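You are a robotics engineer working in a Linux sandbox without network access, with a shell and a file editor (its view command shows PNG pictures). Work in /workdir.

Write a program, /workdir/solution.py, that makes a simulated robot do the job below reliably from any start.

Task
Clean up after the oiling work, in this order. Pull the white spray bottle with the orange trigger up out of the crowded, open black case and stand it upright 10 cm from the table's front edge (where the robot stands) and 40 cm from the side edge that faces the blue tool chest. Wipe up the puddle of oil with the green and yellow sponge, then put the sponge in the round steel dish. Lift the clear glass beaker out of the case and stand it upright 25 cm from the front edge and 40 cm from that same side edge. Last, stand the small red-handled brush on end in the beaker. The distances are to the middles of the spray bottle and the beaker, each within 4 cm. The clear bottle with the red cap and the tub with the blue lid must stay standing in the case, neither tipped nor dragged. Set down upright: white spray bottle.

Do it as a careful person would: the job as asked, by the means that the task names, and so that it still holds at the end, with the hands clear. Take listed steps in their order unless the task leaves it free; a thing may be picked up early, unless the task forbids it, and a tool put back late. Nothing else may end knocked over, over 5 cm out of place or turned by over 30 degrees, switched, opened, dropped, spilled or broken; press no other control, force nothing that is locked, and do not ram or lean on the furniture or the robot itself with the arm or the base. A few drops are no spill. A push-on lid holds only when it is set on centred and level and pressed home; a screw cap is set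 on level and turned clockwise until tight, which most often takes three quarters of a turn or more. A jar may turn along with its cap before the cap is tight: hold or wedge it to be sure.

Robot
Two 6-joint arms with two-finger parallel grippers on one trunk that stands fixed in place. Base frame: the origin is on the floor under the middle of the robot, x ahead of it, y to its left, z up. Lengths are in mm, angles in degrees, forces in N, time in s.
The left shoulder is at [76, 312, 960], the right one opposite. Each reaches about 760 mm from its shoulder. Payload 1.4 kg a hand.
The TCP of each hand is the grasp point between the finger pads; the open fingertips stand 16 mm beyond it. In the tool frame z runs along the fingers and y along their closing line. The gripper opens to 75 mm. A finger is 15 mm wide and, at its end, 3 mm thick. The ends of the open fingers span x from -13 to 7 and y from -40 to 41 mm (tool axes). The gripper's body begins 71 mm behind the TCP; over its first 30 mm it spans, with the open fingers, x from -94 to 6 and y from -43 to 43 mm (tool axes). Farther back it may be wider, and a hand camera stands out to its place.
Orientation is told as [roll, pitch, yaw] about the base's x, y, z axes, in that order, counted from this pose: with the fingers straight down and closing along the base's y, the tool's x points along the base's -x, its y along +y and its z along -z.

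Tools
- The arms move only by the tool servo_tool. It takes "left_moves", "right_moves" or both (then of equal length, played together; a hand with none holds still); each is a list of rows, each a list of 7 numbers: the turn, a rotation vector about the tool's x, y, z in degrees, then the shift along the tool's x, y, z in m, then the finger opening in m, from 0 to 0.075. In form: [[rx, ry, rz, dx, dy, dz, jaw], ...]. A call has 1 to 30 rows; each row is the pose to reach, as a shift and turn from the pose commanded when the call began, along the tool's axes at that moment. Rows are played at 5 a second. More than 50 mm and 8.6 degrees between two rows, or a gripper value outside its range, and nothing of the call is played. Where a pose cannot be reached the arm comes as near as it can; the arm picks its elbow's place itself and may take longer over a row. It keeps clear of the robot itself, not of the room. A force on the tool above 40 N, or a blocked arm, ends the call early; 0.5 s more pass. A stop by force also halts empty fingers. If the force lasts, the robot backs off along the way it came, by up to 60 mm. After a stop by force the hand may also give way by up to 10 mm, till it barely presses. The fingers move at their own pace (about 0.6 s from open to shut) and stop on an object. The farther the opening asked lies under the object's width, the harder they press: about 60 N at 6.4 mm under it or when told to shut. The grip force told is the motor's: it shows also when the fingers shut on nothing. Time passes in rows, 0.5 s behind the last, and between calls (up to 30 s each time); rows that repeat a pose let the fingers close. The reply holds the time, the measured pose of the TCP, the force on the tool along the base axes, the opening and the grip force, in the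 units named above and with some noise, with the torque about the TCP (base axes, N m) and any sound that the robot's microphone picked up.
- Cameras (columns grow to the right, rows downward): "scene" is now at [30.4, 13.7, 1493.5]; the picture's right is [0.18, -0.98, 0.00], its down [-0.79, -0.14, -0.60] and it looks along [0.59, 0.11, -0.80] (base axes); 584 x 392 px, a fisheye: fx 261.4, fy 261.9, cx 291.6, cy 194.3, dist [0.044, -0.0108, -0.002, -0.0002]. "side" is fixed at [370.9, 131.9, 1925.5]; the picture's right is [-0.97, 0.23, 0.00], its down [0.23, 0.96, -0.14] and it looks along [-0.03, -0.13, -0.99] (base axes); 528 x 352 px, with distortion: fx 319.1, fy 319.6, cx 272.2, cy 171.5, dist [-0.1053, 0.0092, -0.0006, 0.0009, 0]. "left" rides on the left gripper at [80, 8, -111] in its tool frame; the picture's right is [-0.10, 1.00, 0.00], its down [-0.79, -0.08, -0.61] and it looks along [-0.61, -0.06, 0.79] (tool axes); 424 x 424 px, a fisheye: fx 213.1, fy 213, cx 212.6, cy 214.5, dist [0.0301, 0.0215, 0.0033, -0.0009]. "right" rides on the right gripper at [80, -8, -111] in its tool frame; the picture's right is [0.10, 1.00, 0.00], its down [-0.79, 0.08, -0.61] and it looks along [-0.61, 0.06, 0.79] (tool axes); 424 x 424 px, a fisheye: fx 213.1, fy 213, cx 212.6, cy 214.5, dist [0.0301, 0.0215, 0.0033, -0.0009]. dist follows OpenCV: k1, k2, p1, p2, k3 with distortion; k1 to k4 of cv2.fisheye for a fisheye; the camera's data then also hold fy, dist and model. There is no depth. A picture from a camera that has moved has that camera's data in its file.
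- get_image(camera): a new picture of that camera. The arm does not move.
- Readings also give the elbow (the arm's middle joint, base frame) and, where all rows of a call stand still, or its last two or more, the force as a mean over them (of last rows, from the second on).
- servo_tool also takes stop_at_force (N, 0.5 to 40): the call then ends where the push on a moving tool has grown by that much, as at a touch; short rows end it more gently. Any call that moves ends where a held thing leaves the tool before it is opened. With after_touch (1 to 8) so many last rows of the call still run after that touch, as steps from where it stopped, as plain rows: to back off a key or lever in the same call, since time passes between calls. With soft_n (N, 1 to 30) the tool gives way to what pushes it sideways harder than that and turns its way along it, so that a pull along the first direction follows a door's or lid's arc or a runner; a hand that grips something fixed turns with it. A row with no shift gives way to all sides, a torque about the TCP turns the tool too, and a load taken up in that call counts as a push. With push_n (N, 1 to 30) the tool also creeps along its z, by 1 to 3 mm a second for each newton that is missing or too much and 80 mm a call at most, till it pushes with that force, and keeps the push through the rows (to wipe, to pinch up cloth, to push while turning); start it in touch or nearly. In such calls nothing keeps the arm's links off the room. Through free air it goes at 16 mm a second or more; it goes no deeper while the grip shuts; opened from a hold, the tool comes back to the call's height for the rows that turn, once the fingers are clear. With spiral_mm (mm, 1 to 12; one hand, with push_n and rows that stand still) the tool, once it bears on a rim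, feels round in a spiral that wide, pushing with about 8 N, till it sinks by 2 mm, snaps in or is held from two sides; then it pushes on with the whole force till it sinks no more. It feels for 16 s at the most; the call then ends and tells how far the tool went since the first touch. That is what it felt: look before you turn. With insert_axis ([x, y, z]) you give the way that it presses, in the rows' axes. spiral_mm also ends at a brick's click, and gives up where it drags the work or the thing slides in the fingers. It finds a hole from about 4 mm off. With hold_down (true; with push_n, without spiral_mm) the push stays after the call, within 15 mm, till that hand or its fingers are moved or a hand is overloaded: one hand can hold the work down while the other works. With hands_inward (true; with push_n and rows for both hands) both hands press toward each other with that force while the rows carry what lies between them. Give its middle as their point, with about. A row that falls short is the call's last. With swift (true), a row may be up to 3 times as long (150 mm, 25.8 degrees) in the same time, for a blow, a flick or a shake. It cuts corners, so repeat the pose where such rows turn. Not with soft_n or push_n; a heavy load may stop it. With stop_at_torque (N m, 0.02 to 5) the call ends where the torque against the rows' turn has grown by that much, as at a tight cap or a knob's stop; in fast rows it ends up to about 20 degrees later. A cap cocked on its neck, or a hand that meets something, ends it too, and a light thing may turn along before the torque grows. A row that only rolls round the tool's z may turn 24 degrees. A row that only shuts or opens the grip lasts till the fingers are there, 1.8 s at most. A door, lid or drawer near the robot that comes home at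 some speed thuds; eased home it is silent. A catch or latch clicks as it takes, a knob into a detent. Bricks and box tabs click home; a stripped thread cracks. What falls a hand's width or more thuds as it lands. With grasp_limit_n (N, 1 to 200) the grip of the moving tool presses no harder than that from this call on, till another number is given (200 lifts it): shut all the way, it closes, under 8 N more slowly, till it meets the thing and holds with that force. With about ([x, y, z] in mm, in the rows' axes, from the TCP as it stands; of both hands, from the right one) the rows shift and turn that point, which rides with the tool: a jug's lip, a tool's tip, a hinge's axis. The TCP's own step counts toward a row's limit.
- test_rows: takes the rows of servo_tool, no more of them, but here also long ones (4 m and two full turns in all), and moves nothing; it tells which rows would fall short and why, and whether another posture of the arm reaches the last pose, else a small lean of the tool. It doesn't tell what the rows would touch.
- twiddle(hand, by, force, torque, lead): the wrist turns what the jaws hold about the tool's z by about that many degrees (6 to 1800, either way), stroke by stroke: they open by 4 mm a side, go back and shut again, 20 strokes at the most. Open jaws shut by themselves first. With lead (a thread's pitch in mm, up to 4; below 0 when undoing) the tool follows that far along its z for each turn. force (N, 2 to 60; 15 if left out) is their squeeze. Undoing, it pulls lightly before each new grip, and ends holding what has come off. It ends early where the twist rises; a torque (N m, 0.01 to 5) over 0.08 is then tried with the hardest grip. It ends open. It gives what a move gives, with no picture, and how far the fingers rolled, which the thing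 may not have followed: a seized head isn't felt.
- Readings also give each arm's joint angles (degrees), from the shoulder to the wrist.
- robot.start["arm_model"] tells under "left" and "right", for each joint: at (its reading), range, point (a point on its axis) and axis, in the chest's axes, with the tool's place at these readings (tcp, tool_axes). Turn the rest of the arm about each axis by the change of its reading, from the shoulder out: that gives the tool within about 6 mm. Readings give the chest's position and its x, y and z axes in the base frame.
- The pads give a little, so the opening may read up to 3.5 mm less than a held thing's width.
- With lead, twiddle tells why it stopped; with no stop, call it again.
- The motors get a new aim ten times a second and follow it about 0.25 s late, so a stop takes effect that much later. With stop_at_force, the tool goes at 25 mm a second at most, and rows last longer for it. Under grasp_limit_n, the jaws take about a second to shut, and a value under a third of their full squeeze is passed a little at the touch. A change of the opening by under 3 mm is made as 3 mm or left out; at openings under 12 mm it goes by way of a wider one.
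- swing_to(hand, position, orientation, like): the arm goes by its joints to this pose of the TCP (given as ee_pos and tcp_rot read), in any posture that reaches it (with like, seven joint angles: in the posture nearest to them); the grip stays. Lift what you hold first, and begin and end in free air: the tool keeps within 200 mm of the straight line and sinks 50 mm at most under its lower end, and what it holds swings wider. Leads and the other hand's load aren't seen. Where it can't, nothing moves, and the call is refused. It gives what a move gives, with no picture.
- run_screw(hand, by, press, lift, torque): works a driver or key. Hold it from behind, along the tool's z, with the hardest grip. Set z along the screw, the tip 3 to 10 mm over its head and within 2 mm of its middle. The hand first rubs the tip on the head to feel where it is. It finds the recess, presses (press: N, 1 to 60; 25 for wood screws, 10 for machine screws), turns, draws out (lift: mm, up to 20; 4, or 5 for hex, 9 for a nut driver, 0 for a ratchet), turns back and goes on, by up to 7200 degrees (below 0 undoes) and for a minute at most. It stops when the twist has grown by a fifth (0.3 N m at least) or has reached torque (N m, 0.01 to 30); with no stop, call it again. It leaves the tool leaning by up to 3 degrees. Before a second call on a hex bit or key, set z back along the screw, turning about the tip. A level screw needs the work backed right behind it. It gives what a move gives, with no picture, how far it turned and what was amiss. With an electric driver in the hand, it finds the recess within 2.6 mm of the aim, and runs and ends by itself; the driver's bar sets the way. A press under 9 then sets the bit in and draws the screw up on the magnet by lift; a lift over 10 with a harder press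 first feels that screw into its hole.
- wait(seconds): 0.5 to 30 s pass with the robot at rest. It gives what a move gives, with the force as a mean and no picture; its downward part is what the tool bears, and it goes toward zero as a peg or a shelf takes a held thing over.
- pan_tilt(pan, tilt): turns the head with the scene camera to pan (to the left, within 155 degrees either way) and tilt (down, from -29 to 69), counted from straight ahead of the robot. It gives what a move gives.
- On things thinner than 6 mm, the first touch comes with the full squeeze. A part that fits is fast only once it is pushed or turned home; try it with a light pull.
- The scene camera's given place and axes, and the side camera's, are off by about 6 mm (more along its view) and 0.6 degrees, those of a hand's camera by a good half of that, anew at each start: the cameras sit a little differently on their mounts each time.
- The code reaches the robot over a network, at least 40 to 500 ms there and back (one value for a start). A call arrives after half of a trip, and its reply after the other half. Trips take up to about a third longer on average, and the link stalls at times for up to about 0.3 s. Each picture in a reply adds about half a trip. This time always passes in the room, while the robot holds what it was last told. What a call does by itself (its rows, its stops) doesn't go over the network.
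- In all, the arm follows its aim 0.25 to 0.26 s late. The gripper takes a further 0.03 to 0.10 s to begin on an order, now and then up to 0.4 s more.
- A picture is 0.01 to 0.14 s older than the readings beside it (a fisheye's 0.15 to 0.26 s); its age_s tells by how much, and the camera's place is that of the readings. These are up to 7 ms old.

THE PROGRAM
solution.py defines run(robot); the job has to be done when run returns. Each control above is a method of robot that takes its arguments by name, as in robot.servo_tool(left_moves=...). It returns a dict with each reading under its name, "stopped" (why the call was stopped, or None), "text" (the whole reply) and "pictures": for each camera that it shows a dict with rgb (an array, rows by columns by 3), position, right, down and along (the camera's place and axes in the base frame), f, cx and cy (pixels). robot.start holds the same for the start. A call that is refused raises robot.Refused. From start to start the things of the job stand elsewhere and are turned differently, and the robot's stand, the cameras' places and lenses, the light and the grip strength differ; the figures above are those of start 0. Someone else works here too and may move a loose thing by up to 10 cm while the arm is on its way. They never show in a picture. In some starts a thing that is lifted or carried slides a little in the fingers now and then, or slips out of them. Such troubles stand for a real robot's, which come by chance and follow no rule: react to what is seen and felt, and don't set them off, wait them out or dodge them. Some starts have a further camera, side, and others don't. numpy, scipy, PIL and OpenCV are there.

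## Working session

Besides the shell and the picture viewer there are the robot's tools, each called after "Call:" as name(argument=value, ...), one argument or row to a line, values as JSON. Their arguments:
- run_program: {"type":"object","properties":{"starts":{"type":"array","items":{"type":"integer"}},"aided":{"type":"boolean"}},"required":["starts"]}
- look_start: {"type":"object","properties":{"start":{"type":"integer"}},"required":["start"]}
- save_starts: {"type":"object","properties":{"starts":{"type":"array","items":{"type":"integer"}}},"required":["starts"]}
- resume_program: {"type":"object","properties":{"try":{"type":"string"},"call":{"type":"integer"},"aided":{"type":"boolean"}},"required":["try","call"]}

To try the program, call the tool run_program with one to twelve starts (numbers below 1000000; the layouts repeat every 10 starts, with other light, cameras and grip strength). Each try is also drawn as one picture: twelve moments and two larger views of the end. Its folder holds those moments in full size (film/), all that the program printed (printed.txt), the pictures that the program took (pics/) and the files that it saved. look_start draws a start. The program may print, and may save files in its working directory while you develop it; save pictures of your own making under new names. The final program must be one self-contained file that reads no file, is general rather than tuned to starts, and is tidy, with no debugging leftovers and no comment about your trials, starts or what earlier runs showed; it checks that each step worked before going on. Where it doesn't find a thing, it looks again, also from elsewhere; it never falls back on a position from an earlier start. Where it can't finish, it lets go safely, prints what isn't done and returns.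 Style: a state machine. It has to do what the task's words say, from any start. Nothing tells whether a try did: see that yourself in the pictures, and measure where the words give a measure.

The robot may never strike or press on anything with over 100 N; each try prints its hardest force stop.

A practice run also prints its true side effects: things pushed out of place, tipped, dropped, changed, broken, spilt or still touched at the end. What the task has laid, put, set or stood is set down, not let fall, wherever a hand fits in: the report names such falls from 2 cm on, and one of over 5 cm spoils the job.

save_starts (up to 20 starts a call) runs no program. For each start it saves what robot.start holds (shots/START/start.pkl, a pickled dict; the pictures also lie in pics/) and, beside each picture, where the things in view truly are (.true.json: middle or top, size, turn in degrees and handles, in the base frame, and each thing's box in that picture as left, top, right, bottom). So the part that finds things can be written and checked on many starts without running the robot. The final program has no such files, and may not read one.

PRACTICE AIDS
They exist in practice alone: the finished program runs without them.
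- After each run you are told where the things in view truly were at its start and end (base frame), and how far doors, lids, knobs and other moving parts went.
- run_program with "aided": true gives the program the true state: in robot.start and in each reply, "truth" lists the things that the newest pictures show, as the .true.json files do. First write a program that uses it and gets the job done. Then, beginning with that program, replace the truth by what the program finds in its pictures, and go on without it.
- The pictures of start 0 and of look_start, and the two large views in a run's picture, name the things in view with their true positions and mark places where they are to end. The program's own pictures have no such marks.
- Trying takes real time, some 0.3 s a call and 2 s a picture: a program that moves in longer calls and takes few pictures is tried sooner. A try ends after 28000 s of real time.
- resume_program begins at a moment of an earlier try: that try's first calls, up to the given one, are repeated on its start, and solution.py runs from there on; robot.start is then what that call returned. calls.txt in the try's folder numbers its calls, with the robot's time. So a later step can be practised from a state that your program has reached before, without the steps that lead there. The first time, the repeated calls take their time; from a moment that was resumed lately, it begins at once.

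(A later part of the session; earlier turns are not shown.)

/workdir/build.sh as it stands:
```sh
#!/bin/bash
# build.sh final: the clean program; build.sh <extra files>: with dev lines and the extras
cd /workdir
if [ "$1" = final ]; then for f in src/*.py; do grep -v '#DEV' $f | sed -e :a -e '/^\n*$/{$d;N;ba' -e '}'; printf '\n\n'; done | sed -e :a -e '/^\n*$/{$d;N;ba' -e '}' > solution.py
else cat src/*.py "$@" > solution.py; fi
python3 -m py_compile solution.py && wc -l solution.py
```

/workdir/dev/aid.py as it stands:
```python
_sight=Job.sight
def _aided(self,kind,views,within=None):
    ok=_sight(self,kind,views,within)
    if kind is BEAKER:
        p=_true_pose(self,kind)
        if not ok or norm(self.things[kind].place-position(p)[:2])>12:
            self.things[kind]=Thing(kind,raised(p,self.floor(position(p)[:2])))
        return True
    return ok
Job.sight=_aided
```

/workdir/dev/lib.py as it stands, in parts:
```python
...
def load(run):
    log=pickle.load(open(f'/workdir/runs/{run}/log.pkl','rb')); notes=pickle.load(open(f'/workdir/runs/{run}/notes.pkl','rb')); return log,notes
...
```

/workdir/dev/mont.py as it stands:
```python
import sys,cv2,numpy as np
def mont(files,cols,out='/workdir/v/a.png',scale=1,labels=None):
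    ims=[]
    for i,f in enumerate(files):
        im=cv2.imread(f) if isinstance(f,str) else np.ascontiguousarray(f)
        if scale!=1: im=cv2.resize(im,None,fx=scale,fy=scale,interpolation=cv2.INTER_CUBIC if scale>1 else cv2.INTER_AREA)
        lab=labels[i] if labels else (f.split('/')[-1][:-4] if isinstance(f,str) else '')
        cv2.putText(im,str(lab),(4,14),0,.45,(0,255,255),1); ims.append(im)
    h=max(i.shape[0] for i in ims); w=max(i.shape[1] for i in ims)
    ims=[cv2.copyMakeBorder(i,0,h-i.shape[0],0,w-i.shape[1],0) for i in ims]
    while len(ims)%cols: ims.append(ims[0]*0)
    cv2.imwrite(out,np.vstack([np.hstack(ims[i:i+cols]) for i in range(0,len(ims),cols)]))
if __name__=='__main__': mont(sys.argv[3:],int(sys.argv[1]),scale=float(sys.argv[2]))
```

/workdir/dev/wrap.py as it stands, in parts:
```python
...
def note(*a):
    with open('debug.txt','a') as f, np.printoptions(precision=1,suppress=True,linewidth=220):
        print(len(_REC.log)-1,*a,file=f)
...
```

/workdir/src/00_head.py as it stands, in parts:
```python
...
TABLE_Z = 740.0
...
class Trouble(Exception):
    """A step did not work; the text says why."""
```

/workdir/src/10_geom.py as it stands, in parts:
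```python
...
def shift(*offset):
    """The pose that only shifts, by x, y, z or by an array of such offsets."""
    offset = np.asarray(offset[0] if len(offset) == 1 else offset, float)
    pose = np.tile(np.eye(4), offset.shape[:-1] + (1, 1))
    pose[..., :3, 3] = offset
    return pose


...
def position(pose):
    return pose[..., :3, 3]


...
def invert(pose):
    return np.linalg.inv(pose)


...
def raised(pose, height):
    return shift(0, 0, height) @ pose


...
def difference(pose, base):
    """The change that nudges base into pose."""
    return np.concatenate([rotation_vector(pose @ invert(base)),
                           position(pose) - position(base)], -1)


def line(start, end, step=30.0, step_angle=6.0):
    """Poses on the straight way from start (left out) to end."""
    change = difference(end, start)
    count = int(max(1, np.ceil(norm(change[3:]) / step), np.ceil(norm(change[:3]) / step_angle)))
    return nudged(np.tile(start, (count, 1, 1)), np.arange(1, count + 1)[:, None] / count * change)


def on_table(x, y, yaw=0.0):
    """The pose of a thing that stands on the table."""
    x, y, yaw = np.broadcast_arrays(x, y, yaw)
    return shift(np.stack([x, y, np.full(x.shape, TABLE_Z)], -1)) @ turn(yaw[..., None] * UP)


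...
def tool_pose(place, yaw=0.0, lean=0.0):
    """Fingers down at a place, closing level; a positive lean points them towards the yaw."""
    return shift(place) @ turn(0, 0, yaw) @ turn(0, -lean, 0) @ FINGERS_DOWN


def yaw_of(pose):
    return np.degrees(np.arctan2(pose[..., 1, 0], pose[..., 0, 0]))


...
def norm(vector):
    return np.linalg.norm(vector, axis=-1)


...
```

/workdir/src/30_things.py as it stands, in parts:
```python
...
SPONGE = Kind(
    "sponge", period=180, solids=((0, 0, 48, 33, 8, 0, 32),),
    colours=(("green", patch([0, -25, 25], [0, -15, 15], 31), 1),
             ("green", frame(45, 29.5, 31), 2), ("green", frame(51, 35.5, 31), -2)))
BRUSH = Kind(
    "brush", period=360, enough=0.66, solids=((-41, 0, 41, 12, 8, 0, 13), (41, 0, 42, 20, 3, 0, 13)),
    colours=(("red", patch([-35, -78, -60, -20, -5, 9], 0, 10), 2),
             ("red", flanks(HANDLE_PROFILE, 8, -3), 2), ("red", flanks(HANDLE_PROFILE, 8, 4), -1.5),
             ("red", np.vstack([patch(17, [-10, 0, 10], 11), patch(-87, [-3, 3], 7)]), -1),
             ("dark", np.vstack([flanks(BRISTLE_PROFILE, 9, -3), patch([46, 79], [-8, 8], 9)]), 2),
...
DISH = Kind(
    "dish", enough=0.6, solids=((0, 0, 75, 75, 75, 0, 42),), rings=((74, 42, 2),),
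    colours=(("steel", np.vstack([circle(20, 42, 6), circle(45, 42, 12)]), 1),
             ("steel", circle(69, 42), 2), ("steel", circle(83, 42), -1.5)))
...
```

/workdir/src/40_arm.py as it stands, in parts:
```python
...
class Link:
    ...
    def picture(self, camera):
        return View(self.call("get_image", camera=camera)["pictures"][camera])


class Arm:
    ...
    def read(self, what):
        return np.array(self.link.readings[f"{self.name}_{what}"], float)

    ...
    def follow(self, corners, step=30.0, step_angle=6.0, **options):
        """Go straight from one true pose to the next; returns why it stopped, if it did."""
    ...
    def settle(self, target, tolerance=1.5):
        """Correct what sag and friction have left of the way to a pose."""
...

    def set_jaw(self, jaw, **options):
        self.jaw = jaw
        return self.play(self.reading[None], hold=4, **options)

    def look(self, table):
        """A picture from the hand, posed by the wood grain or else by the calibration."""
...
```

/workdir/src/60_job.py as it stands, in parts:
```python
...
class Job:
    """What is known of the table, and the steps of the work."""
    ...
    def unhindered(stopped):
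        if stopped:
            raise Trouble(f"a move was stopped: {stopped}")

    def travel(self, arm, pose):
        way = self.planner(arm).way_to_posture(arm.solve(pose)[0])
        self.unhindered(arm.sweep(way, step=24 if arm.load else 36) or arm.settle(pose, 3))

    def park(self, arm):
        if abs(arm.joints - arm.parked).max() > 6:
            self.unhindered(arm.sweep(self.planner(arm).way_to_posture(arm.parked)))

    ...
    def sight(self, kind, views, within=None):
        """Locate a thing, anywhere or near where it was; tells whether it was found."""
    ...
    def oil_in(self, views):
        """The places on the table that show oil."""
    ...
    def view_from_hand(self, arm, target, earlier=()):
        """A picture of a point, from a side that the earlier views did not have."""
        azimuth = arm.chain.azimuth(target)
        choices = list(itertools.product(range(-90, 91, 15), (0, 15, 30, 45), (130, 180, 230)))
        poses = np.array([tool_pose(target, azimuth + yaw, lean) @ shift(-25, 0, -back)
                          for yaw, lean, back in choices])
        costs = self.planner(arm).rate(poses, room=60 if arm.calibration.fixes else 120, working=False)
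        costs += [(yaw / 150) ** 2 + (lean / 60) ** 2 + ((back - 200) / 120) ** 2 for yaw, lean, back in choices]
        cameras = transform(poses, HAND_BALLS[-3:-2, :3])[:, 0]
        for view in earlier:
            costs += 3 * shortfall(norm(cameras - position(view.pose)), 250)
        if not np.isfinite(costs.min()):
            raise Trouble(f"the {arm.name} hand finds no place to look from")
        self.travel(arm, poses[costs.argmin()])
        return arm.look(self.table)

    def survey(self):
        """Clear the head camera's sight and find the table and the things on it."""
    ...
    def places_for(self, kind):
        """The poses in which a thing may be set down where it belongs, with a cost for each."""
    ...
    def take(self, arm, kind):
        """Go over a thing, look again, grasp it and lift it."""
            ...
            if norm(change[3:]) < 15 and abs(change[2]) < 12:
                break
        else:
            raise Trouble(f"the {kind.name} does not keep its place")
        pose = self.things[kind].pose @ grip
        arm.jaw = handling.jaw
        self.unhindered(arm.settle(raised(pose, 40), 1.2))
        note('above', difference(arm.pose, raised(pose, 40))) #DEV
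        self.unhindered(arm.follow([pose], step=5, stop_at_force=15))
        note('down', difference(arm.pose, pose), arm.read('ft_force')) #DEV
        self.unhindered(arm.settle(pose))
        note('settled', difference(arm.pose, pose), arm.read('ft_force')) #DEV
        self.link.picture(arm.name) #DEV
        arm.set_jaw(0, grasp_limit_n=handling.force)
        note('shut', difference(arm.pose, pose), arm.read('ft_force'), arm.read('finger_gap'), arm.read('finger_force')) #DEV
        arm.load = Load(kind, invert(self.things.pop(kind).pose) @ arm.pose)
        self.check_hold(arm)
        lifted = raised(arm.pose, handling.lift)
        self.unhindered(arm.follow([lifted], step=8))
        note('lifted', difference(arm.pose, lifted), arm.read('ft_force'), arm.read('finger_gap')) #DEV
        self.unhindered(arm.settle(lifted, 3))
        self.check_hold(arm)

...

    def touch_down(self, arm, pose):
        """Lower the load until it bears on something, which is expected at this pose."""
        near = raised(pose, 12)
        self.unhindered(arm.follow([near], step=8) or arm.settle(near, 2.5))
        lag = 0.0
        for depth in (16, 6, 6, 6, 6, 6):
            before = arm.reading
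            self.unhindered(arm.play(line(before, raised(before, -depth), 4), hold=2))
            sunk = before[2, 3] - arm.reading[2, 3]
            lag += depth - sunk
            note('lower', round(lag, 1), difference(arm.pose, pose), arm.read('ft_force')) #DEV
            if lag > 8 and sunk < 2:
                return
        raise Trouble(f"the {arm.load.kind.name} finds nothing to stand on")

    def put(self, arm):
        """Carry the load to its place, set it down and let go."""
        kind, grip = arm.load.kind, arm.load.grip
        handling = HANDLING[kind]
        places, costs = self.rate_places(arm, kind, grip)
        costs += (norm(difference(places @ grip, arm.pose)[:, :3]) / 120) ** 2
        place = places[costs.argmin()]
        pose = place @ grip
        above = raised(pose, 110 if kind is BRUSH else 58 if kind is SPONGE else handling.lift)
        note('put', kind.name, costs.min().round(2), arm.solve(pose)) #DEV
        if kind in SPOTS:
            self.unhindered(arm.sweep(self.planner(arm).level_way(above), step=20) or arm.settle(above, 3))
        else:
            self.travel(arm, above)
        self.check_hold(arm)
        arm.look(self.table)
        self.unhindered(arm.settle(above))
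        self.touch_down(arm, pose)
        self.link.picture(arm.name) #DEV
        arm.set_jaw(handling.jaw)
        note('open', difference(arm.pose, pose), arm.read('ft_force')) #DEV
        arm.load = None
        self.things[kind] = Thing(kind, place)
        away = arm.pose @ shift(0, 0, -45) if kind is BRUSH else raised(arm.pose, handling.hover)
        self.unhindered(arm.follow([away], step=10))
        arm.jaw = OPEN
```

```bash
cd /workdir && sed -n '8,200p' runs/008_start0/debug.txt; python3 dev/mont.py 4 0.9 $(ls runs/008_start0/pics/*.png | sed -n '7,30p')
```

```text
7 way 0 len 592 lack 0.0 gap 88.5 margin 17.6
10 right look True [89.1  0.1 25.4] jump [-0.8 -1.5  3.  -7.2  3.4  7.5]
10 sight sponge 1.0 [ 411.4 -265.5] 36.0 err [-0.8 -0.5  0. ]
10 sight brush 0.96 [531.2 -53.9] 101.0 err [-0.3 -1.2 -0.5]
10 sight dish 0.5 [ 638.3 -230.1] 0.0 err [-22.7  11.3   0. ]
10 oil 575 [397.5 -80. ] [ 365. -120.] [427.5 -42.5]
10 grip sponge 0.6 [-0.8  0.   0.6 -3.3  0.   1.   0.   0.  -0.6  0.  -0.8 23.7]
10 way 0 len 180 lack 0.0 gap 40.3 margin 36.7
13 right look True [82.9  2.1  5.7] jump [-0.2 -0.2 -0.1  0.3 -0.8 -1.2]
13 sight sponge 0.92 [ 409.9 -266.4] 36.0 err [-2.3 -1.3  0. ]
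16 above [ 0.1 -0.1  0.1 -1.1  0.2 -1.2]
17 down [0.  0.2 0.1 2.  0.3 2. ] [-0.4 -0.7  2.1]
18 settled [ 0.   0.2  0.  -0.   0.3 -0.1] [ 0.9 -0.5  2.7]
20 shut [ 0.2 -0.3 -0.1  1.2  0.5  0.2] [-1.  -0.1  2.6] 41.4 8.0
21 lifted [ 0.   1.4 -0.  -6.6 -0.2 -9.2] [-0.3  0.6 -2.1] 41.2
23 right look False [ 8.  32.6  2.5] jump [-0. -0. -0.  0.  0.  0.]
23 way 1 len 209 lack 0.0 gap 22.9 margin 43.4
27 lower 3.7 [-0.2  0.  -0.2  0.8  0.5 -0. ] [-0.3 -0.5  4.6]
28 lower 7.0 [-0.3 -0.5 -0.3  2.6  0.4 -2.7] [-2.5 -1.6  7.9]
29 lower 10.8 [-0.4 -1.  -0.3  4.3  0.5 -4.9] [-3.  -1.9 11.3]
30 lower 16.4 [-0.5 -1.2 -0.2  4.3  0.5 -5.3] [-7.5 -3.5 19.6]
31 stroke None [ -1.4  -1.4  -1.5   6.9 109.1  -2.2] [-3.  -5.4  5.9] 35.3
33 way 0 len 201 lack 0.0 gap 19.4 margin 37.8
35 right look True [86.   0.9 17.9] jump [-0.2  0.   0.1  0.7  0.5 -0.2]
35 left 0
36 way 0 len 200 lack 0.1 gap 23.0 margin 38.0
40 lower 5.5 [ 0.2 -0.5 -0.3  2.3  1.4  1.7] [-1.2 -0.3  3.4]
41 lower 8.3 [ 0.3 -0.8 -0.2  3.5  2.6 -1.5] [-2.  -1.2  6.1]
42 lower 11.9 [ 0.4 -1.1 -0.2  4.7  3.  -3.9] [-2.3 -2.7  7.9]
43 lower 17.0 [ 0.1 -1.6 -0.3  5.7  2.5 -4.8] [-3.9 -2.8 12.2]
44 stroke None [ 10.1  -4.6   4.   18.2 -50.3  -2.9] [-3.4  5.2  7.6] 31.9
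45 stroke None [ -7.5  -2.1  -5.9  16.  -39.8  -3.3] [ 0.2 -4.4 11.1] 32.2
46 stroke None [  7.5  -2.9   3.5  12.  -58.4  -4.6] [0.7 6.9 9.2] 31.9
48 way 0 len 168 lack 0.0 gap -16.4 margin 38.0
51 right look True [86.5  0.3 18.1] jump [-0.   0.  -0.1  0.2 -0.7 -0. ]
51 left 0
52 put sponge 0.06 (array([ 3.4, 70.9, 47.7, 27.8, 82.9, -6.1]), array(27.7))
52 way 0 len 373 lack 0.0 gap 17.7 margin 22.5
56 right look True [82.9  1.5  3.2] jump [ 0.1  0.2 -0.1 -0.2  1.6 -1.9]
64 lower 12.1 [ 0.2 -1.2  0.1  4.5  0.2 10.7] [-2.5  0.3  5.4]
65 lower 16.3 [ 0.3 -1.6  0.1  5.7  0.5  8.9] [-1.7 -0.4  6.6]
67 open [ 0.4 -1.5  0.4  5.5  2.2  6.7] [-7.2  0.5  5.7]
69 right look True [77.1  1.1  2.4] jump [-0.   0.  -0.1 -0.5 -1.3 -0.2]
69 way 0 len 796 lack 0.0 gap -7.5 margin 18.0
```

View /workdir/v/a.png

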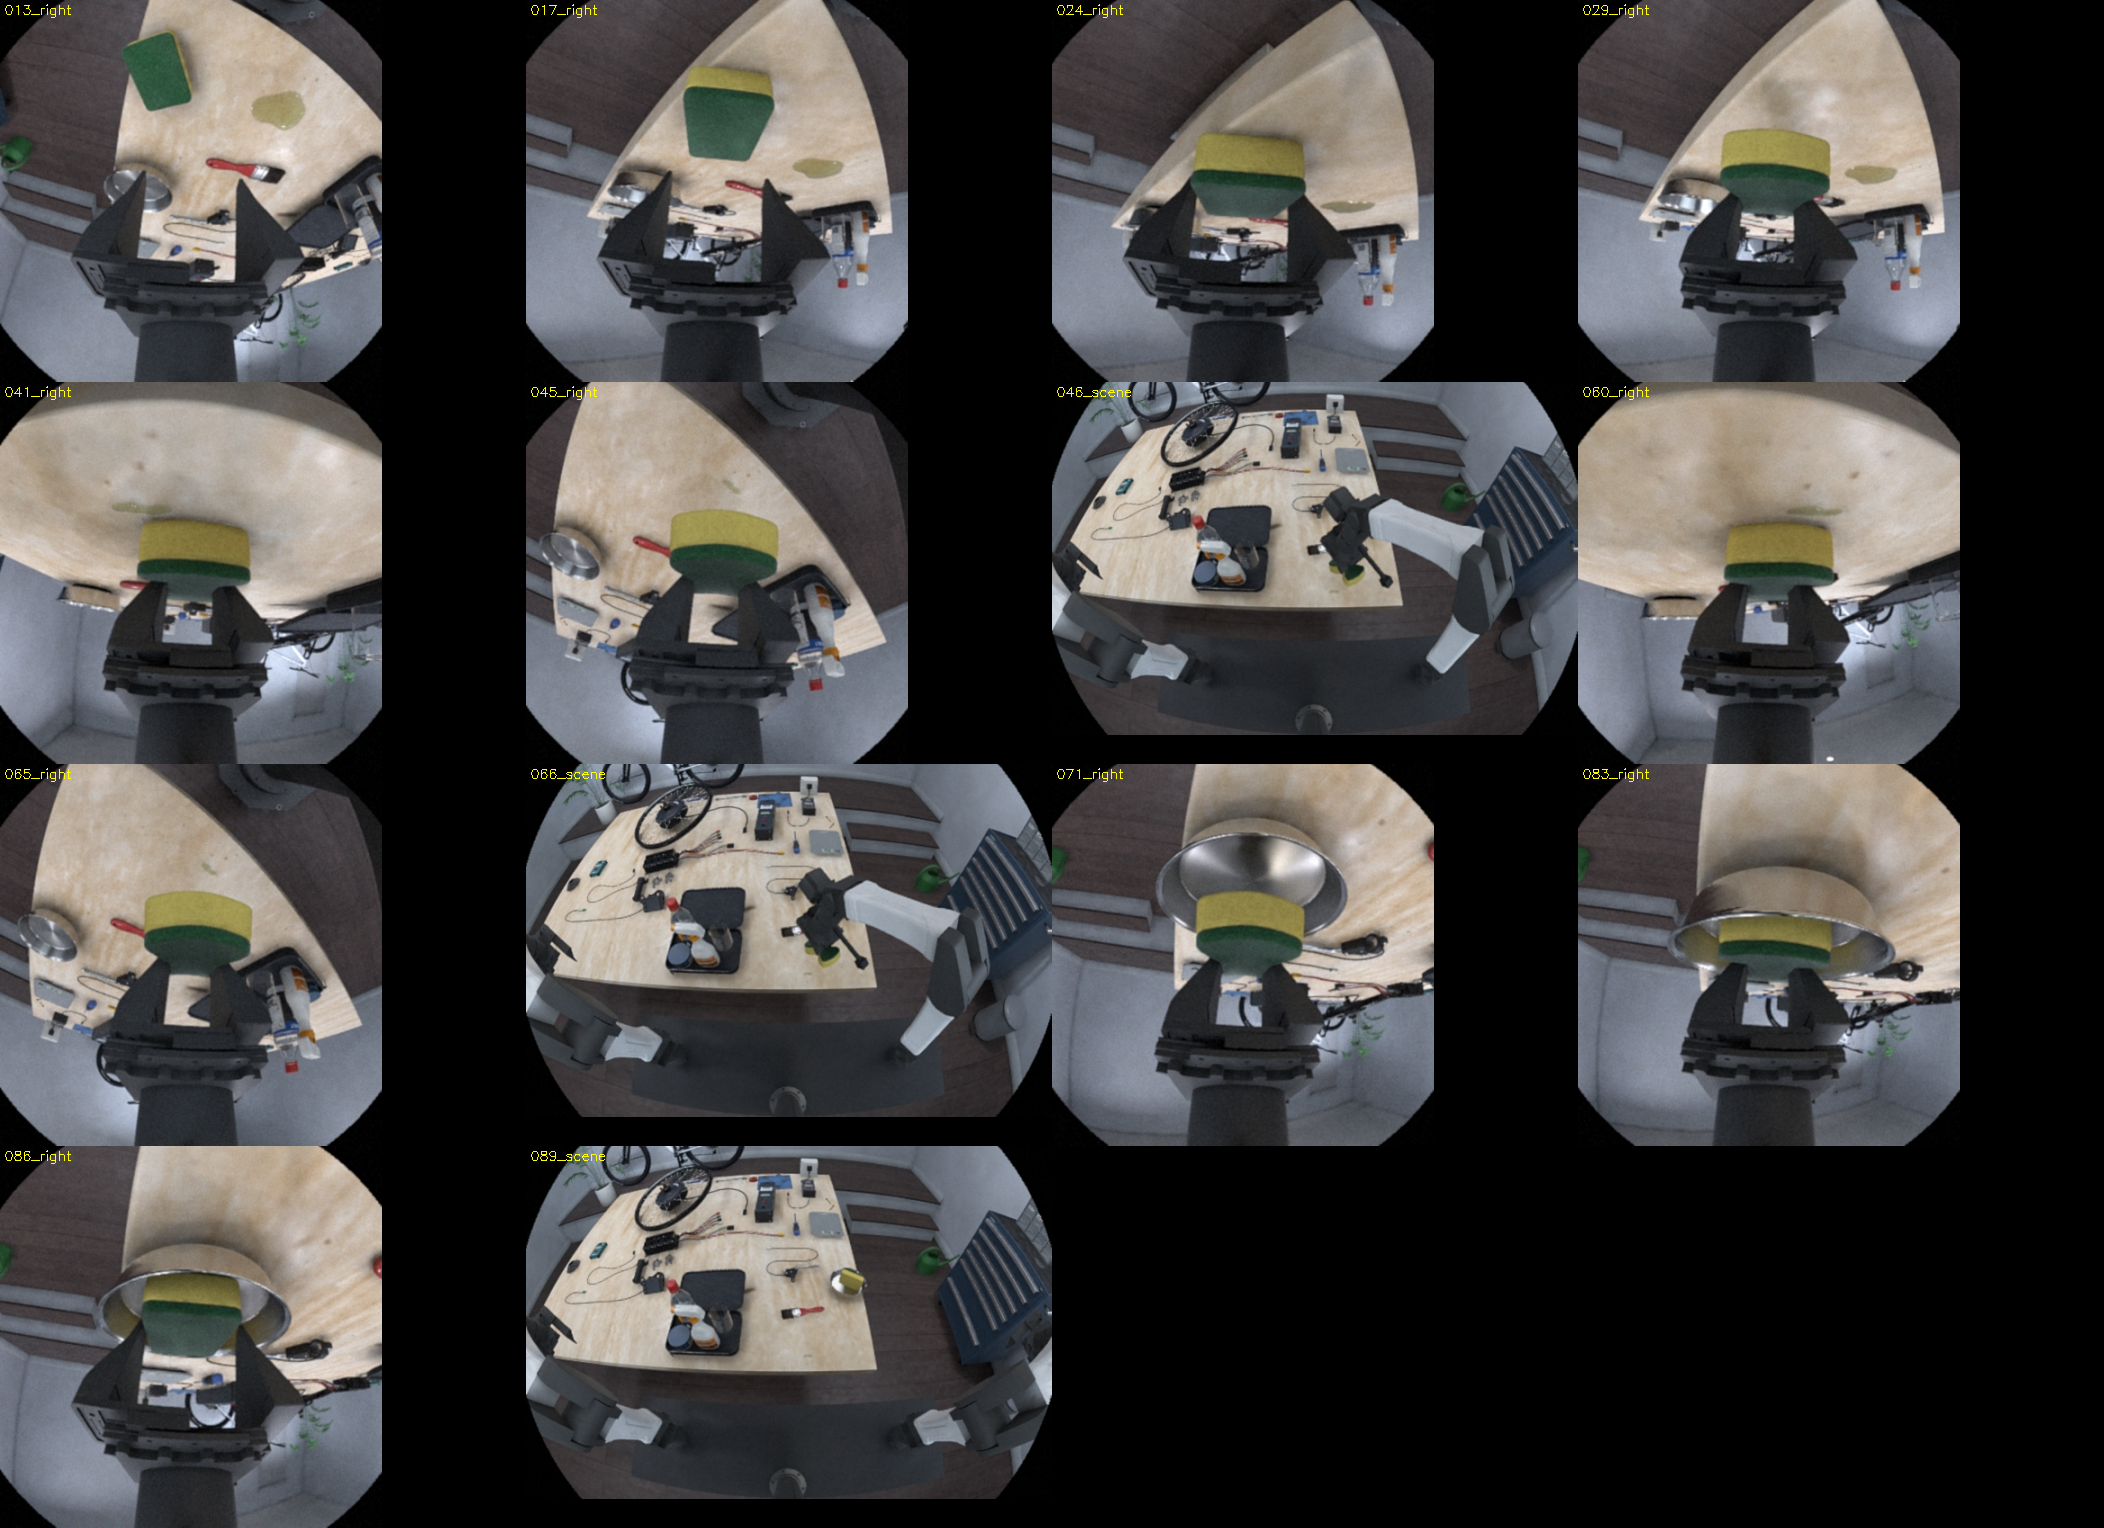

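```bash
cd /workdir/dev && cat > trace.py <<'EOF'
from lib import *
run,arm,a,b=sys.argv[1],sys.argv[2],int(sys.argv[3]),int(sys.argv[4]); names=sys.argv[5:]
log,notes=load(run)
for i in range(a,min(b+1,len(log))):
    n,k,r=log[i]; tr=[(t['name'][:6],np.array(t['centre']),t.get('tilt',t.get('top_z'))) for t in r.get('truth') or [] if any(x in t['name'] for x in names)]
    if n=='get_image': print(i,k['camera'],*tr); continue
    rows=k.get(arm+'_moves'); 
    print(i,n[:5],len(rows) if rows else '',np.array(rows[-1])*[1,1,1,1e3,1e3,1e3,1e3] if rows else '','->',np.array(r[arm+'_ee_pos']),np.array(r[arm+'_tcp_rot']),'F',np.array(r[arm+'_ft_force']),r[arm+'_finger_gap'],r[arm+'_finger_force'],r['stopped'] or '',*tr)
EOF
python3 trace.py 008_start0 right 54 71 sponge
```

```text
54 servo 3 [ 0.5  0.5 -0.4  6.8 -6.7  6.1  0. ] -> [ 669.4 -245.8  818.7] [  3.3 -34.4  10.8] F [-5.8 -0.3  0.8] 32.2 10.4  ('sponge', array([ 670., -244.,  813.]), 831.0)
55 servo 2 [ 0.4  0.3  0.1  2.7 -1.8  0.9  0. ] -> [ 669.1 -247.9  816.7] [  3.2 -34.4  10.8] F [0.  0.9 0.7] 32.2 10.4  ('sponge', array([ 670., -246.,  811.]), 829.0)
56 right ('sponge', array([ 670., -246.,  811.]), 829.0)
57 servo 2 [ 0.4  0.1 -0.  -0.1 -1.3 -1.9  0. ] -> [ 668.5 -249.2  815.8] [  2.9 -34.3  10.9] F [2.1 0.8 0.2] 32.2 10.5  ('sponge', array([ 670., -247.,  810.]), 828.0)
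58 servo 2 [ 0.1  0.   0.  -1.2 -0.1 -2.2  0. ] -> [ 666.5 -249.9  814.9] [  2.7 -33.6  10.9] F [ 1.3  1.  -0.4] 32.2 10.7  ('sponge', array([ 667., -249.,  809.]), 827.0)
59 servo 2 [-0.1 -0.7  0.  -3.5  0.1 -1.8  0. ] -> [ 665.8 -250.3  810.8] [  2.7 -33.7  10.9] F [-2.6  0.7 -1.6] 32.2 10.5  ('sponge', array([ 667., -249.,  805.]), 823.0)
60 servo 6 [-0.1 -0.6  0.  19.2 -1.1 33.5  0. ] -> [ 673.  -249.9  787.7] [  2.5 -35.3  11. ] F [-1.6 -0.7  1.5] 32.2 10.5  ('sponge', array([ 674., -249.,  782.]), 801.0)
61 servo 3 [-0.2  1.   0.2 12.6  1.  10.   0. ] -> [ 672.  -249.7  776.2] [  2.5 -35.2  11. ] F [-6.2  0.7  2.9] 32.2 10.7  ('sponge', array([ 674., -249.,  772.]), 790.0)
62 servo 2 [-0.2  0.9  0.2  5.2  1.   1.2  0. ] -> [ 672.  -249.7  774.8] [  2.5 -35.3  11.1] F [3.6 0.2 2.6] 32.2 11.1  ('sponge', array([ 674., -249.,  771.]), 788.0)
63 servo 2 [-0.2  1.   0.2  4.3  1.   0.   0. ] -> [ 671.3 -249.1  774.8] [  2.5 -35.   11.1] F [ 0.  -0.2  1.4] 32.2 11.2  ('sponge', array([ 673., -249.,  771.]), 788.0)
64 servo 6 [ 0.   0.   0.   9.2 -0.6 13.1  0. ] -> [ 672.8 -249.2  770.9] [  2.8 -35.5  11. ] F [-2.5  0.3  5.4] 32.5 11.5  ('sponge', array([ 674., -248.,  770.]), 787.0)
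65 servo 4 [-0.   0.  -0.   3.5 -0.2  4.9  0. ] -> [ 674.1 -248.9  769.1] [  2.8 -35.9  11. ] F [-1.7 -0.4  6.6] 32.5 11.6  ('sponge', array([ 675., -248.,  770.]), 787.0)
66 right ('sponge', array([ 675., -248.,  770.]), 787.0)
67 servo 5 [-0.  0. -0.  0.  0. -0. 75.] -> [ 673.8 -247.2  766.9] [  3.  -35.8  11.1] F [-7.2  0.5  5.7] 74.8 0.0  ('sponge', array([ 671., -248.,  770.]), 786.0)
68 servo 8 [ -0.    0.    0.  -38.    2.6 -52.6  75. ] -> [ 658.3 -248.4  787.3] [  3.7 -30.8  10.8] F [ 1.7  0.2 -1.7] 74.8 0.0  ('sponge', array([ 670., -248.,  770.]), 786.0)
69 right ('sponge', array([ 670., -248.,  770.]), 786.0)
70 servo 24 [  41.6   -1.4   65.6  296.8 -182.1 -543.9   75. ] -> [ 179.4 -559.1 1094.7] [  1.4 -30.8 -66.2] F [ 2.  -3.1  2.2] 74.8 0.1  ('sponge', array([ 667., -257.,  786.]), 819.0)
71 scene ('sponge', array([ 667., -257.,  786.]), 819.0)
```

```bash
cd /workdir && python3 - <<'EOF'
p='src/40_arm.py'; s=open(p).read()
s=s.replace('''    def set_jaw(self''','''    def creep(self, target, step=14.0, tolerance=1.5):
        """Go straight to a pose in short calls, each making up for what the last one missed."""
        for pose in line(self.pose, target, step):
            stopped = self.follow([pose], step=8)
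            if stopped:
                return stopped
        return self.settle(target, tolerance)

    def set_jaw(self''')
open(p,'w').write(s)
p='src/60_job.py'; s=open(p).read()
a=s.index("    def touch_down("); b=s.index("    def put(self")
s=s[:a]+'''    def touch_down(self, arm, pose):
        """Lower the load until it bears on something; tells how far over this pose that is."""
        height, lag = arm.pose[2, 3] - pose[2, 3], 0.0
        while lag < np.clip(height - 6, 7, 22):
            if height < -25:
                raise Trouble(f"the {arm.load.kind.name} finds nothing to stand on")
            depth = np.clip(height - 12, 5, 14)
            self.unhindered(arm.follow([raised(pose, height - depth)], step=5))
            sunk = height - (arm.pose[2, 3] - pose[2, 3])
            height -= sunk
            lag = lag + depth - sunk if sunk < 0.45 * depth else 0.0
            note('lower', round(lag, 1), difference(arm.pose, pose), arm.read('ft_force')) #DEV
        return height

'''+s[b:]
s=s.replace("self.unhindered(arm.follow([away], step=10))","self.unhindered(arm.creep(away, 20, 4))\n        note('away', difference(arm.pose, away)) #DEV")
s=s.replace("self.unhindered(arm.follow([lifted], step=8))","self.unhindered(arm.creep(lifted, 17, 3))").replace("        self.unhindered(arm.settle(lifted, 3))\n","")
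s=s.replace("""        self.unhindered(arm.follow([pose], step=5, stop_at_force=15))
        note('down', difference(arm.pose, pose), arm.read('ft_force')) #DEV
        self.unhindered(arm.settle(pose))
""","""        self.unhindered(arm.creep(pose))
""")
s=s.replace("""        arm.look(self.table)
        self.unhindered(arm.settle(above))
""","""        view = arm.look(self.table)
        if kind is SPONGE:
            self.sight(DISH, [view], 130)
            places = self.places_for(kind)[0]
            place = places[costs.argmin()]; pose = place @ grip; above = raised(pose, 58)
        self.unhindered(arm.settle(above))
""")
open(p,'w').write(s)
EOF
cat > dev/e5.py <<'EOF'
def run(robot):
    job = Job(robot)
    L, R = job.arms
    job.survey()
    v = job.view_from_hand(R, position(job.things[SPONGE].pose) + [40, 60, 0])
    for k in (SPONGE, BRUSH, DISH): job.sight(k, [v], 60)
    oil = job.oil_in([v]); c = np.median(oil, 0); oil = oil[norm(oil - c) < 80]; note('oil', len(oil), c, oil.min(0), oil.max(0))
    job.take(R, SPONGE); R.look(job.table)
    grip = R.load.grip; yaw = 0 if abs(yaw_of(R.pose @ invert(grip))) < 90 else 180
    for y, z in ((-55, 0), (-35, -3), (-15, -6), (15, None)):
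        a = on_table(*(c + [5, y]), yaw) @ grip; b = on_table(*(c + [-45, y]), yaw) @ grip
        job.travel(R, raised(a, 40))
        if z is None: job.touch_down(R, a)
        else:
            R.creep(raised(a, 16), 14, 3); R.follow([raised(a, 8)], step=4); R.follow([raised(a, z)], step=4)
        note('start', difference(R.pose, a), R.read('ft_force'))
        st = R.follow([shift(-50, 0, 0) @ R.pose], step=8); note('stroke', st, difference(R.pose, b), R.read('ft_force'), R.read('finger_gap'))
        R.creep(raised(b, 45), 20, 5)
        job.travel(R, tool_pose([c[0] + 60, c[1], TABLE_Z + 150], 0, 10)); v = R.look(job.table); note('left', len(job.oil_in([v])))
    job.put(R); R.look(job.table); job.park(R); job.link.picture('scene')
EOF
./build.sh dev/e5.py dev/wrap.py dev/aid.py
```

```text
1324 solution.py
```

Call:
run_program(
  starts=[7,3],
  aided=true,
)

```text
start 7: the program ran to its end; ended at 172 s after 107 calls; force stops 0; side effects: none; picture: runs/009_start7/film.png
truly, at the start (base frame, mm): degreaser bottle middle [450.0, 243.0, 855.0], turned -90.0 degrees; table front top [500.0, 534.0, 740.0], turned -90.0 degrees; white spirit bottle middle [527.0, 305.0, 864.0], turned -90.0 degrees; grease tub middle [453.0, 338.0, 766.0], turned -90.0 degrees; sponge middle [484.0, -319.0, 756.0]; parts dish middle [654.0, -268.0, 761.0], turned 106.0 degrees; measuring beaker middle [526.0, 192.0, 790.0], turned -90.0 degrees; grease brush middle [596.0, -112.0, 746.0], turned -157.0 degrees; degreaser bottle trigger middle [450.0, 274.0, 923.0], turned to -0.0 degrees (shut 0.0, open 20.0); lid middle [527.0, 305.0, 978.0], turned -90.0 degrees; zip slider middle [393.0, 365.0, 765.0], slid to 197.0 (shut 0.0, open 197.0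); grease lid middle [453.0, 338.0, 788.0], turned -90.0 degrees; zip case middle [490.0, 260.0, 754.0], turned 0.0 degrees
truly, at the end (base frame, mm): degreaser bottle middle [450.0, 243.0, 855.0], turned -90.0 degrees; table front top [500.0, 534.0, 740.0], turned -90.0 degrees; white spirit bottle middle [527.0, 305.0, 864.0], turned -90.0 degrees; grease tub middle [453.0, 338.0, 766.0], turned -90.0 degrees; sponge middle [658.0, -267.0, 770.0]; parts dish middle [654.0, -268.0, 761.0], turned 106.0 degrees; measuring beaker middle [526.0, 192.0, 790.0], turned -90.0 degrees; grease brush middle [596.0, -112.0, 746.0], turned -157.0 degrees; zip slider middle [393.0, 365.0, 765.0], slid to 197.0 (shut 0.0, open 197.0); lid middle [527.0, 305.0, 978.0], turned -90.0 degrees
truly, parts that move: degreaser bottle trigger turns from 0 (shut) to 20 (open) degrees: -0 at the start, -0 to -0 on the way, -0 at the end; zip slider slides from 0 (shut) to 197 (open) mm: 197 at the start, 197 to 197 on the way, 197 at the end; cut-off lever turns from 0 (shut) to 26 (open) degrees: -0 at the start, -0 to -0 on the way, -0 at the end; case lid turns from 0 (shut) to 170 (open) degrees: 170 at the start, 170 to 170 on the way, 170 at the end

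start 3: the program ran to its end; ended at 149 s after 104 calls; force stops 0; side effects: none; picture: runs/009_start3/film.png
truly, at the start (base frame, mm): degreaser bottle middle [350.0, 243.0, 855.0], turned -90.0 degrees; table front top [400.0, 534.0, 740.0], turned -90.0 degrees; white spirit bottle middle [427.0, 305.0, 864.0], turned -90.0 degrees; grease tub middle [353.0, 338.0, 766.0], turned -90.0 degrees; sponge middle [362.0, -302.0, 756.0]; parts dish middle [554.0, -263.0, 761.0], turned 174.0 degrees; measuring beaker middle [434.0, 215.0, 790.0], turned 176.0 degrees; grease brush middle [507.0, -74.0, 746.0], turned 158.0 degrees; lid middle [427.0, 305.0, 978.0], turned -90.0 degrees; degreaser bottle trigger middle [350.0, 274.0, 923.0], turned to -0.0 degrees (shut 0.0, open 20.0); zip slider middle [293.0, 365.0, 765.0], slid to 197.0 (shut 0.0, open 197.0); grease lid middle [353.0, 338.0, 788.0], turned -90.0 degrees; zip case middle [390.0, 260.0, 754.0], turned 0.0 degrees; case lid middle [572.0, 260.0, 774.0], turned to 170.0 degrees (shut 0.0, open 170.0)
truly, at the end (base frame, mm): degreaser bottle middle [350.0, 243.0, 855.0], turned -90.0 degrees; table front top [400.0, 534.0, 740.0], turned -90.0 degrees; white spirit bottle middle [427.0, 305.0, 864.0], turned -90.0 degrees; grease tub middle [353.0, 338.0, 766.0], turned -90.0 degrees; sponge middle [555.0, -267.0, 770.0]; parts dish middle [554.0, -263.0, 761.0], turned 174.0 degrees; measuring beaker middle [434.0, 215.0, 790.0], turned 176.0 degrees; grease brush middle [507.0, -74.0, 746.0], turned 158.0 degrees; lid middle [427.0, 305.0, 978.0], turned -90.0 degrees; degreaser bottle trigger middle [350.0, 274.0, 923.0], turned to -0.0 degrees (shut 0.0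, open 20.0); zip slider middle [293.0, 365.0, 765.0], slid to 197.0 (shut 0.0, open 197.0); grease lid middle [353.0, 338.0, 788.0], turned -90.0 degrees
truly, parts that move: degreaser bottle trigger turns from 0 (shut) to 20 (open) degrees: -0 at the start, -0 to -0 on the way, -0 at the end; zip slider slides from 0 (shut) to 197 (open) mm: 197 at the start, 197 to 197 on the way, 197 at the end; case lid turns from 0 (shut) to 170 (open) degrees: 170 at the start, 170 to 170 on the way, 170 at the end; cut-off lever turns from 0 (shut) to 26 (open) degrees: -0 at the start, -0 to -0 on the way, -0 at the end; parts scale tare button slides from 0 (shut) to 2 (open) mm: -0 at the start, -0 to -0 on the way, -0 at the end
```

```bash
cd /workdir && for s in 7 3; do sed -n '8,200p' runs/009_start$s/debug.txt | grep -v ' way '; done | cut -c1-110; python3 dev/mont.py 6 0.75 $(ls runs/009_start7/pics/*right.png | sed -n '5,11p' | sed 6d) $(ls runs/009_start3/pics/*right.png | sed -n '5,11p'| sed 6d)
```

```text
10 right look True [88.8  1.1 23.1] jump [-0.5  3.1 -1.2  5.6 -6.5 -1.5]
10 sight sponge 1.0 [ 490.1 -325.2] 133.0 err [-0.2  0.9  0. ]
10 sight brush 0.97 [ 604.9 -118.1] -157.0 err [ 2.9  0.8 -0.4]
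10 sight dish 0.86 [ 659.5 -274.4] 0.0 err [-0.7  0.4 -0. ]
10 oil 801 [ 455. -140.] [ 417.5 -180. ] [490.  -87.5]
10 grip sponge 0.44 [ 0.9 -0.  -0.5  3.5 -0.  -1.   0.  -0.  -0.5  0.  -0.9 24. ]
13 right look True [81.2  1.3  4.7] jump [ 0.   0.1  0.2  0.4  0.2 -0.5]
13 sight sponge 0.98 [ 489.4 -325.9] 133.0 err [-0.8  0.1  0. ]
15 above [-0.  -0.4 -0.3  0.7  0.1  0.5]
18 settled [-0.1 -0.1  0.1  0.5  0.2  1.2] [-0.9 -0.8  2.5]
20 shut [-0.1 -0.4  0.2  1.7  0.   1.1] [-2.1 -0.3  2.7] 42.1 7.6
23 lifted [ 0.3  0.  -0.   1.1 -0.1 -0.2] [ 0.7  0.2 -2.6] 39.0
24 right look True [72.7  3.8  3.8] jump [ 0.  -0.   0.   0.4  0.1 -0.3]
30 start [ 0.2 -0.2  0.2  1.2  0.5  3.2] [0.6 1.  2.1]
31 stroke None [ 0.1 -1.7 -0.1 10.8  1.7  2.1] [ 3.7  0.9 -1. ] 39.0
37 right look True [82.8  1.6 13.1] jump [-0.3 -0.   0.1  1.5  0.1 -1.8]
37 left 765
43 start [-0.1 -0.1  0.1  0.9  0.3 -0.4] [-1.6 -2.4  3.8]
44 stroke None [ 0.6 -2.4 -0.5 15.2  3.3 -0.3] [ 3.3  0.7 -0.4] 39.0
50 right look True [82.4  1.4 12.9] jump [-0.   0.   0.   0.2 -0.1 -0.2]
50 left 464
56 start [-0.1 -0.1  0.   1.3 -0.7 -1.9] [-3.4 -1.5  4.4]
57 stroke None [ 0.5 -2.8  0.  16.7  3.7 -0.7] [ 4.5  0.7 -0.1] 39.0
64 right look True [81.7  1.3 12.7] jump [-0.  -0.  -0.1  0.1  0.  -0.2]
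64 left 378
67 lower 9.3 [ 0.6 -1.1  0.   1.9  1.8 36.2] [-1.3 -1.1  1.9]
68 lower 0.0 [ 0.1  0.4 -0.1 -2.1  0.3 20.7] [-2.  -1.9  1.4]
69 lower 0.0 [-0.  -0.2 -0.2  0.8  0.7 13.4] [-0.5 -1.8  0.9]
70 lower 0.0 [ 0.  -0.4 -0.3  2.1  1.2  9.5] [0.5 0.2 1.2]
71 lower 0.0 [-0.1 -0.1  0.   0.1 -0.4  4.9] [0.5 0.  1.4]
72 lower 0.0 [-0.  -0.2  0.1  0.3 -0.3  1.6] [-0.7 -0.4  2.4]
73 lower 0.0 [ 0.1 -0.3  0.1  1.1 -0.1 -0.9] [-1.8 -0.2  3.2]
74 lower 0.0 [ 0.1 -0.2  0.1  1.   0.9 -3.5] [-4.9 -3.   4.6]
75 lower 3.1 [ 0.1 -0.4  0.1  2.   0.6 -5.5] [-4.  -1.   7.1]
76 lower 6.9 [ 0.  -0.4  0.1  2.3  1.2 -6.7] [-2.8 -0.9  9.1]
77 lower 11.3 [ 0.1 -0.5  0.   2.8  0.8 -7.3] [-4.  -1.9 11.3]
77 start [ 0.1 -0.5  0.   2.8  0.8 -7.3] [-4.  -1.9 11.3]
78 stroke None [ 1.8 -5.7 -0.9 28.6  7.1 -5.4] [5.4 0.2 2.5] 39.2
84 right look True [82.1  1.7 13. ] jump [ 0.  -0.   0.   0.1  0.1 -0.1]
84 left 30
84 put sponge 0.03 (array([ 3.5, 63.9, 57.5, 25.2, 90.7,  2.4]), array(37.5))
87 right look True [88.5  0.9  3.8] jump [ 0.4  0.2 -0.  -0.6  2.3  0.1]
87 sight dish 0.42 [ 709.1 -366.7] 0.0 err [ 49.  -91.9  -0. ]
91 lower 7.9 [-0.2 -0.4 -0.1  0.8 -0.7 46. ] [ 6.4  1.1 -0.3]
92 lower 19.9 [ 0.1 -1.3  0.1  4.  -0.2 44. ] [0.7 1.4 1.8]
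93 lower 0.0 [ 0.  -0.5  0.1  1.8  0.1 32.3] [-7.6 -0.5  0.2]
94 lower 0.0 [-0.1  0.5  0.1 -1.5  0.2 17.6] [-2.3  0.5  1.3]
95 lower 0.0 [-0.   0.2 -0.2 -0.   0.5 14.2] [-4.2 -0.7  0.9]
96 lower 0.0 [ 0.1 -0.8 -0.1  3.1  0.1 11.3] [2.5 0.5 2.1]
97 lower 4.0 [ 0.1 -0.9 -0.   3.3 -0.1 10.2] [-2.1 -0.7  2.7]
98 lower 7.1 [ 0.1 -0.9 -0.   3.  -0.2  8.4] [-2.6  0.1  3.6]
100 open [ 0.1 -1.3 -0.   4.4 -0.   9.6] [ 3.5  0.7 -0.4]
104 away [ 0.  -0.4  0.   1.8 -0.1 -1.2]
105 right look True [87.9  1.5  6.1] jump [ 0.1  0.1  0.  -0.7 -0.3 -0.3]
10 right look True [86.3  2.6 17.9] jump [-1.8 -0.4  2.4 -5.5 -1.9  3.5]
10 sight sponge 0.96 [ 355.1 -304.3] 29.0 err [-2.2  1.2  0. ]
10 sight brush 0.47 [ 489.8 -125.7] -90.0 err [-14.7 -46.7 112.1]
10 sight dish 0.83 [ 546.4 -270.8] 0.0 err [-3.3 -2.4 -0. ]
10 oil 588 [ 347.5 -136.2] [ 312.5 -177.5] [375.  -97.5]
10 grip sponge 0.0 [-1.  0.  0. -4.  0.  1.  0.  0. -0.  0. -1. 26.]
13 right look True [79.2  1.3  8.2] jump [ 0.1  0.1  0.  -1.7  0.9 -0.5]
13 sight sponge 0.98 [ 353.7 -305. ] 29.0 err [-3.6  0.5  0. ]
15 above [ 0.1 -0.2 -0.1  0.1 -0.3 -0.7]
19 settled [ 0.2  0.3  0.  -0.9 -0.4 -0.8] [-1.  -0.4  2.9]
21 shut [ 0.1  0.4 -0.4 -1.1 -0.1 -0.8] [-1.8  1.1  3.2] 47.1 8.0
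24 lifted [-0.   0.5  0.   0.2 -0.1 -0. ] [ 0.1  0.3 -2.5] 44.4
25 right look True [64.4  0.4  6.6] jump [ 0.1 -0.1  0.1  0.5 -0.5 -0.1]
31 start [-0.   0.3 -0.  -0.5 -0.1  1.7] [-1.7  0.   3.1]
32 stroke None [ 1.  -2.5  0.2 15.3  2.7 -1.7] [ 3.8 -0.1  1.9] 44.4
38 right look True [70.2  1.1 12.6] jump [-0.2 -0.1 -0.1  0.7 -1.1 -0.5]
38 left 658
43 start [ 0.2 -0.3  0.1  1.3  0.8  0.9] [-0.3 -0.1  3.7]
44 stroke None [ 1.1 -3.  -0.4 16.6  3.6 -2.5] [4.6 0.3 2.5] 44.4
50 right look True [72.5  1.5 12.9] jump [ 0.  -0.  -0.1 -0.1 -0.3 -0.2]
50 left 402
56 start [ 0.1 -0.  -0.2 -0.1  1.  -0.2] [-1.5  0.4  5. ]
57 stroke None [ 1.2 -4.1 -0.3 22.3  5.6 -3.7] [6.2 1.  3.9] 44.4
63 right look True [69.1  1.7 12.8] jump [ 0.   0.   0.1 -0.5  0.8 -0.2]
63 left 248
66 lower 0.0 [ 0.2 -0.1 -0.1  0.3  1.2 27.3] [-0.2 -0.7  1.6]
67 lower 0.0 [ 0.1 -0.  -0.2 -0.1  0.2 13.2] [-0.4  0.5  1. ]
68 lower 0.0 [-0.4  0.8 -0.1 -3.5 -1.   6. ] [-1.2 -1.6  0.9]
69 lower 0.0 [ 0.2 -0.2  0.1  0.6  0.4  3.3] [-1.3 -1.4  1.7]
70 lower 0.0 [ 0.2 -0.1  0.1  0.8 -0.   0.8] [-2.3 -0.7  4.8]
71 lower 2.8 [ 0.1 -0.   0.1  0.5  0.6 -1.4] [-3.4 -1.6  4.5]
72 lower 6.2 [ 0.1 -0.   0.1  0.6  0.8 -3. ] [-2.4 -0.7  7.6]
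73 lower 10.1 [ 0.1 -0.   0.1  0.5  0.5 -4.1] [-1.6 -0.6  9.2]
73 start [ 0.1 -0.   0.1  0.5  0.5 -4.1] [-1.6 -0.6  9.2]
74 stroke None [ 0.6 -8.  -0.1 40.6  3.  -5.7] [ 6.3 -2.6 10.7] 44.7
81 right look True [74.5  0.8 12.8] jump [ 0.   0.   0.1 -0.1  0.3 -0.1]
81 left 8
81 put sponge 0.37 (array([-1.1, 68.4, 47.7, 63.9, 88. , 61.7]), array(24.1))
85 right look True [84.1  2.3  7.2] jump [ 0.   0.1  0.1 -1.9 -0.2 -1.3]
85 sight dish 0.37 [ 533.4 -227.9] 0.0 err [-16.3  40.5  -0. ]
86 lower 0.0 [ 0.   0.1 -0.4 -0.8 -0.1 43.5] [ 3.6 -0.5  1. ]
87 lower 0.0 [ 0.  -0.4 -0.4  2.1 -0.1 34.8] [-1.6  1.3  1.8]
88 lower 0.0 [-0.   0.2 -0.1 -0.5 -0.  18.6] [0.1 0.1 1. ]
89 lower 0.0 [ 0.1 -0.  -0.  -0.2  0.5 15.5] [-2.1  0.4  2.5]
90 lower 3.5 [ 0.1 -0.  -0.   0.1  0.3 14. ] [-3.7 -0.5  3.3]
91 lower 0.0 [ 0.2 -0.3 -0.   0.4  0.3 11.1] [3.5 0.6 5.1]
92 lower 4.1 [ 0.3 -0.3  0.1  0.7  0.2 10.2] [2.6 0.1 5.7]
93 lower 8.6 [ 0.4 -0.2  0.4  0.7 -0.   9.7] [-4.6 -0.1  6.5]
95 open [0.3 0.  0.4 0.7 0.8 5.2] [-3.9 -0.2  5.1]
101 away [-0.1 -0.5  0.1  1.2  0.3  3.3]
102 right look True [83.8  2.1 10.6] jump [-0.  -0.1 -0.1  0.  -0.3 -0.2]
```

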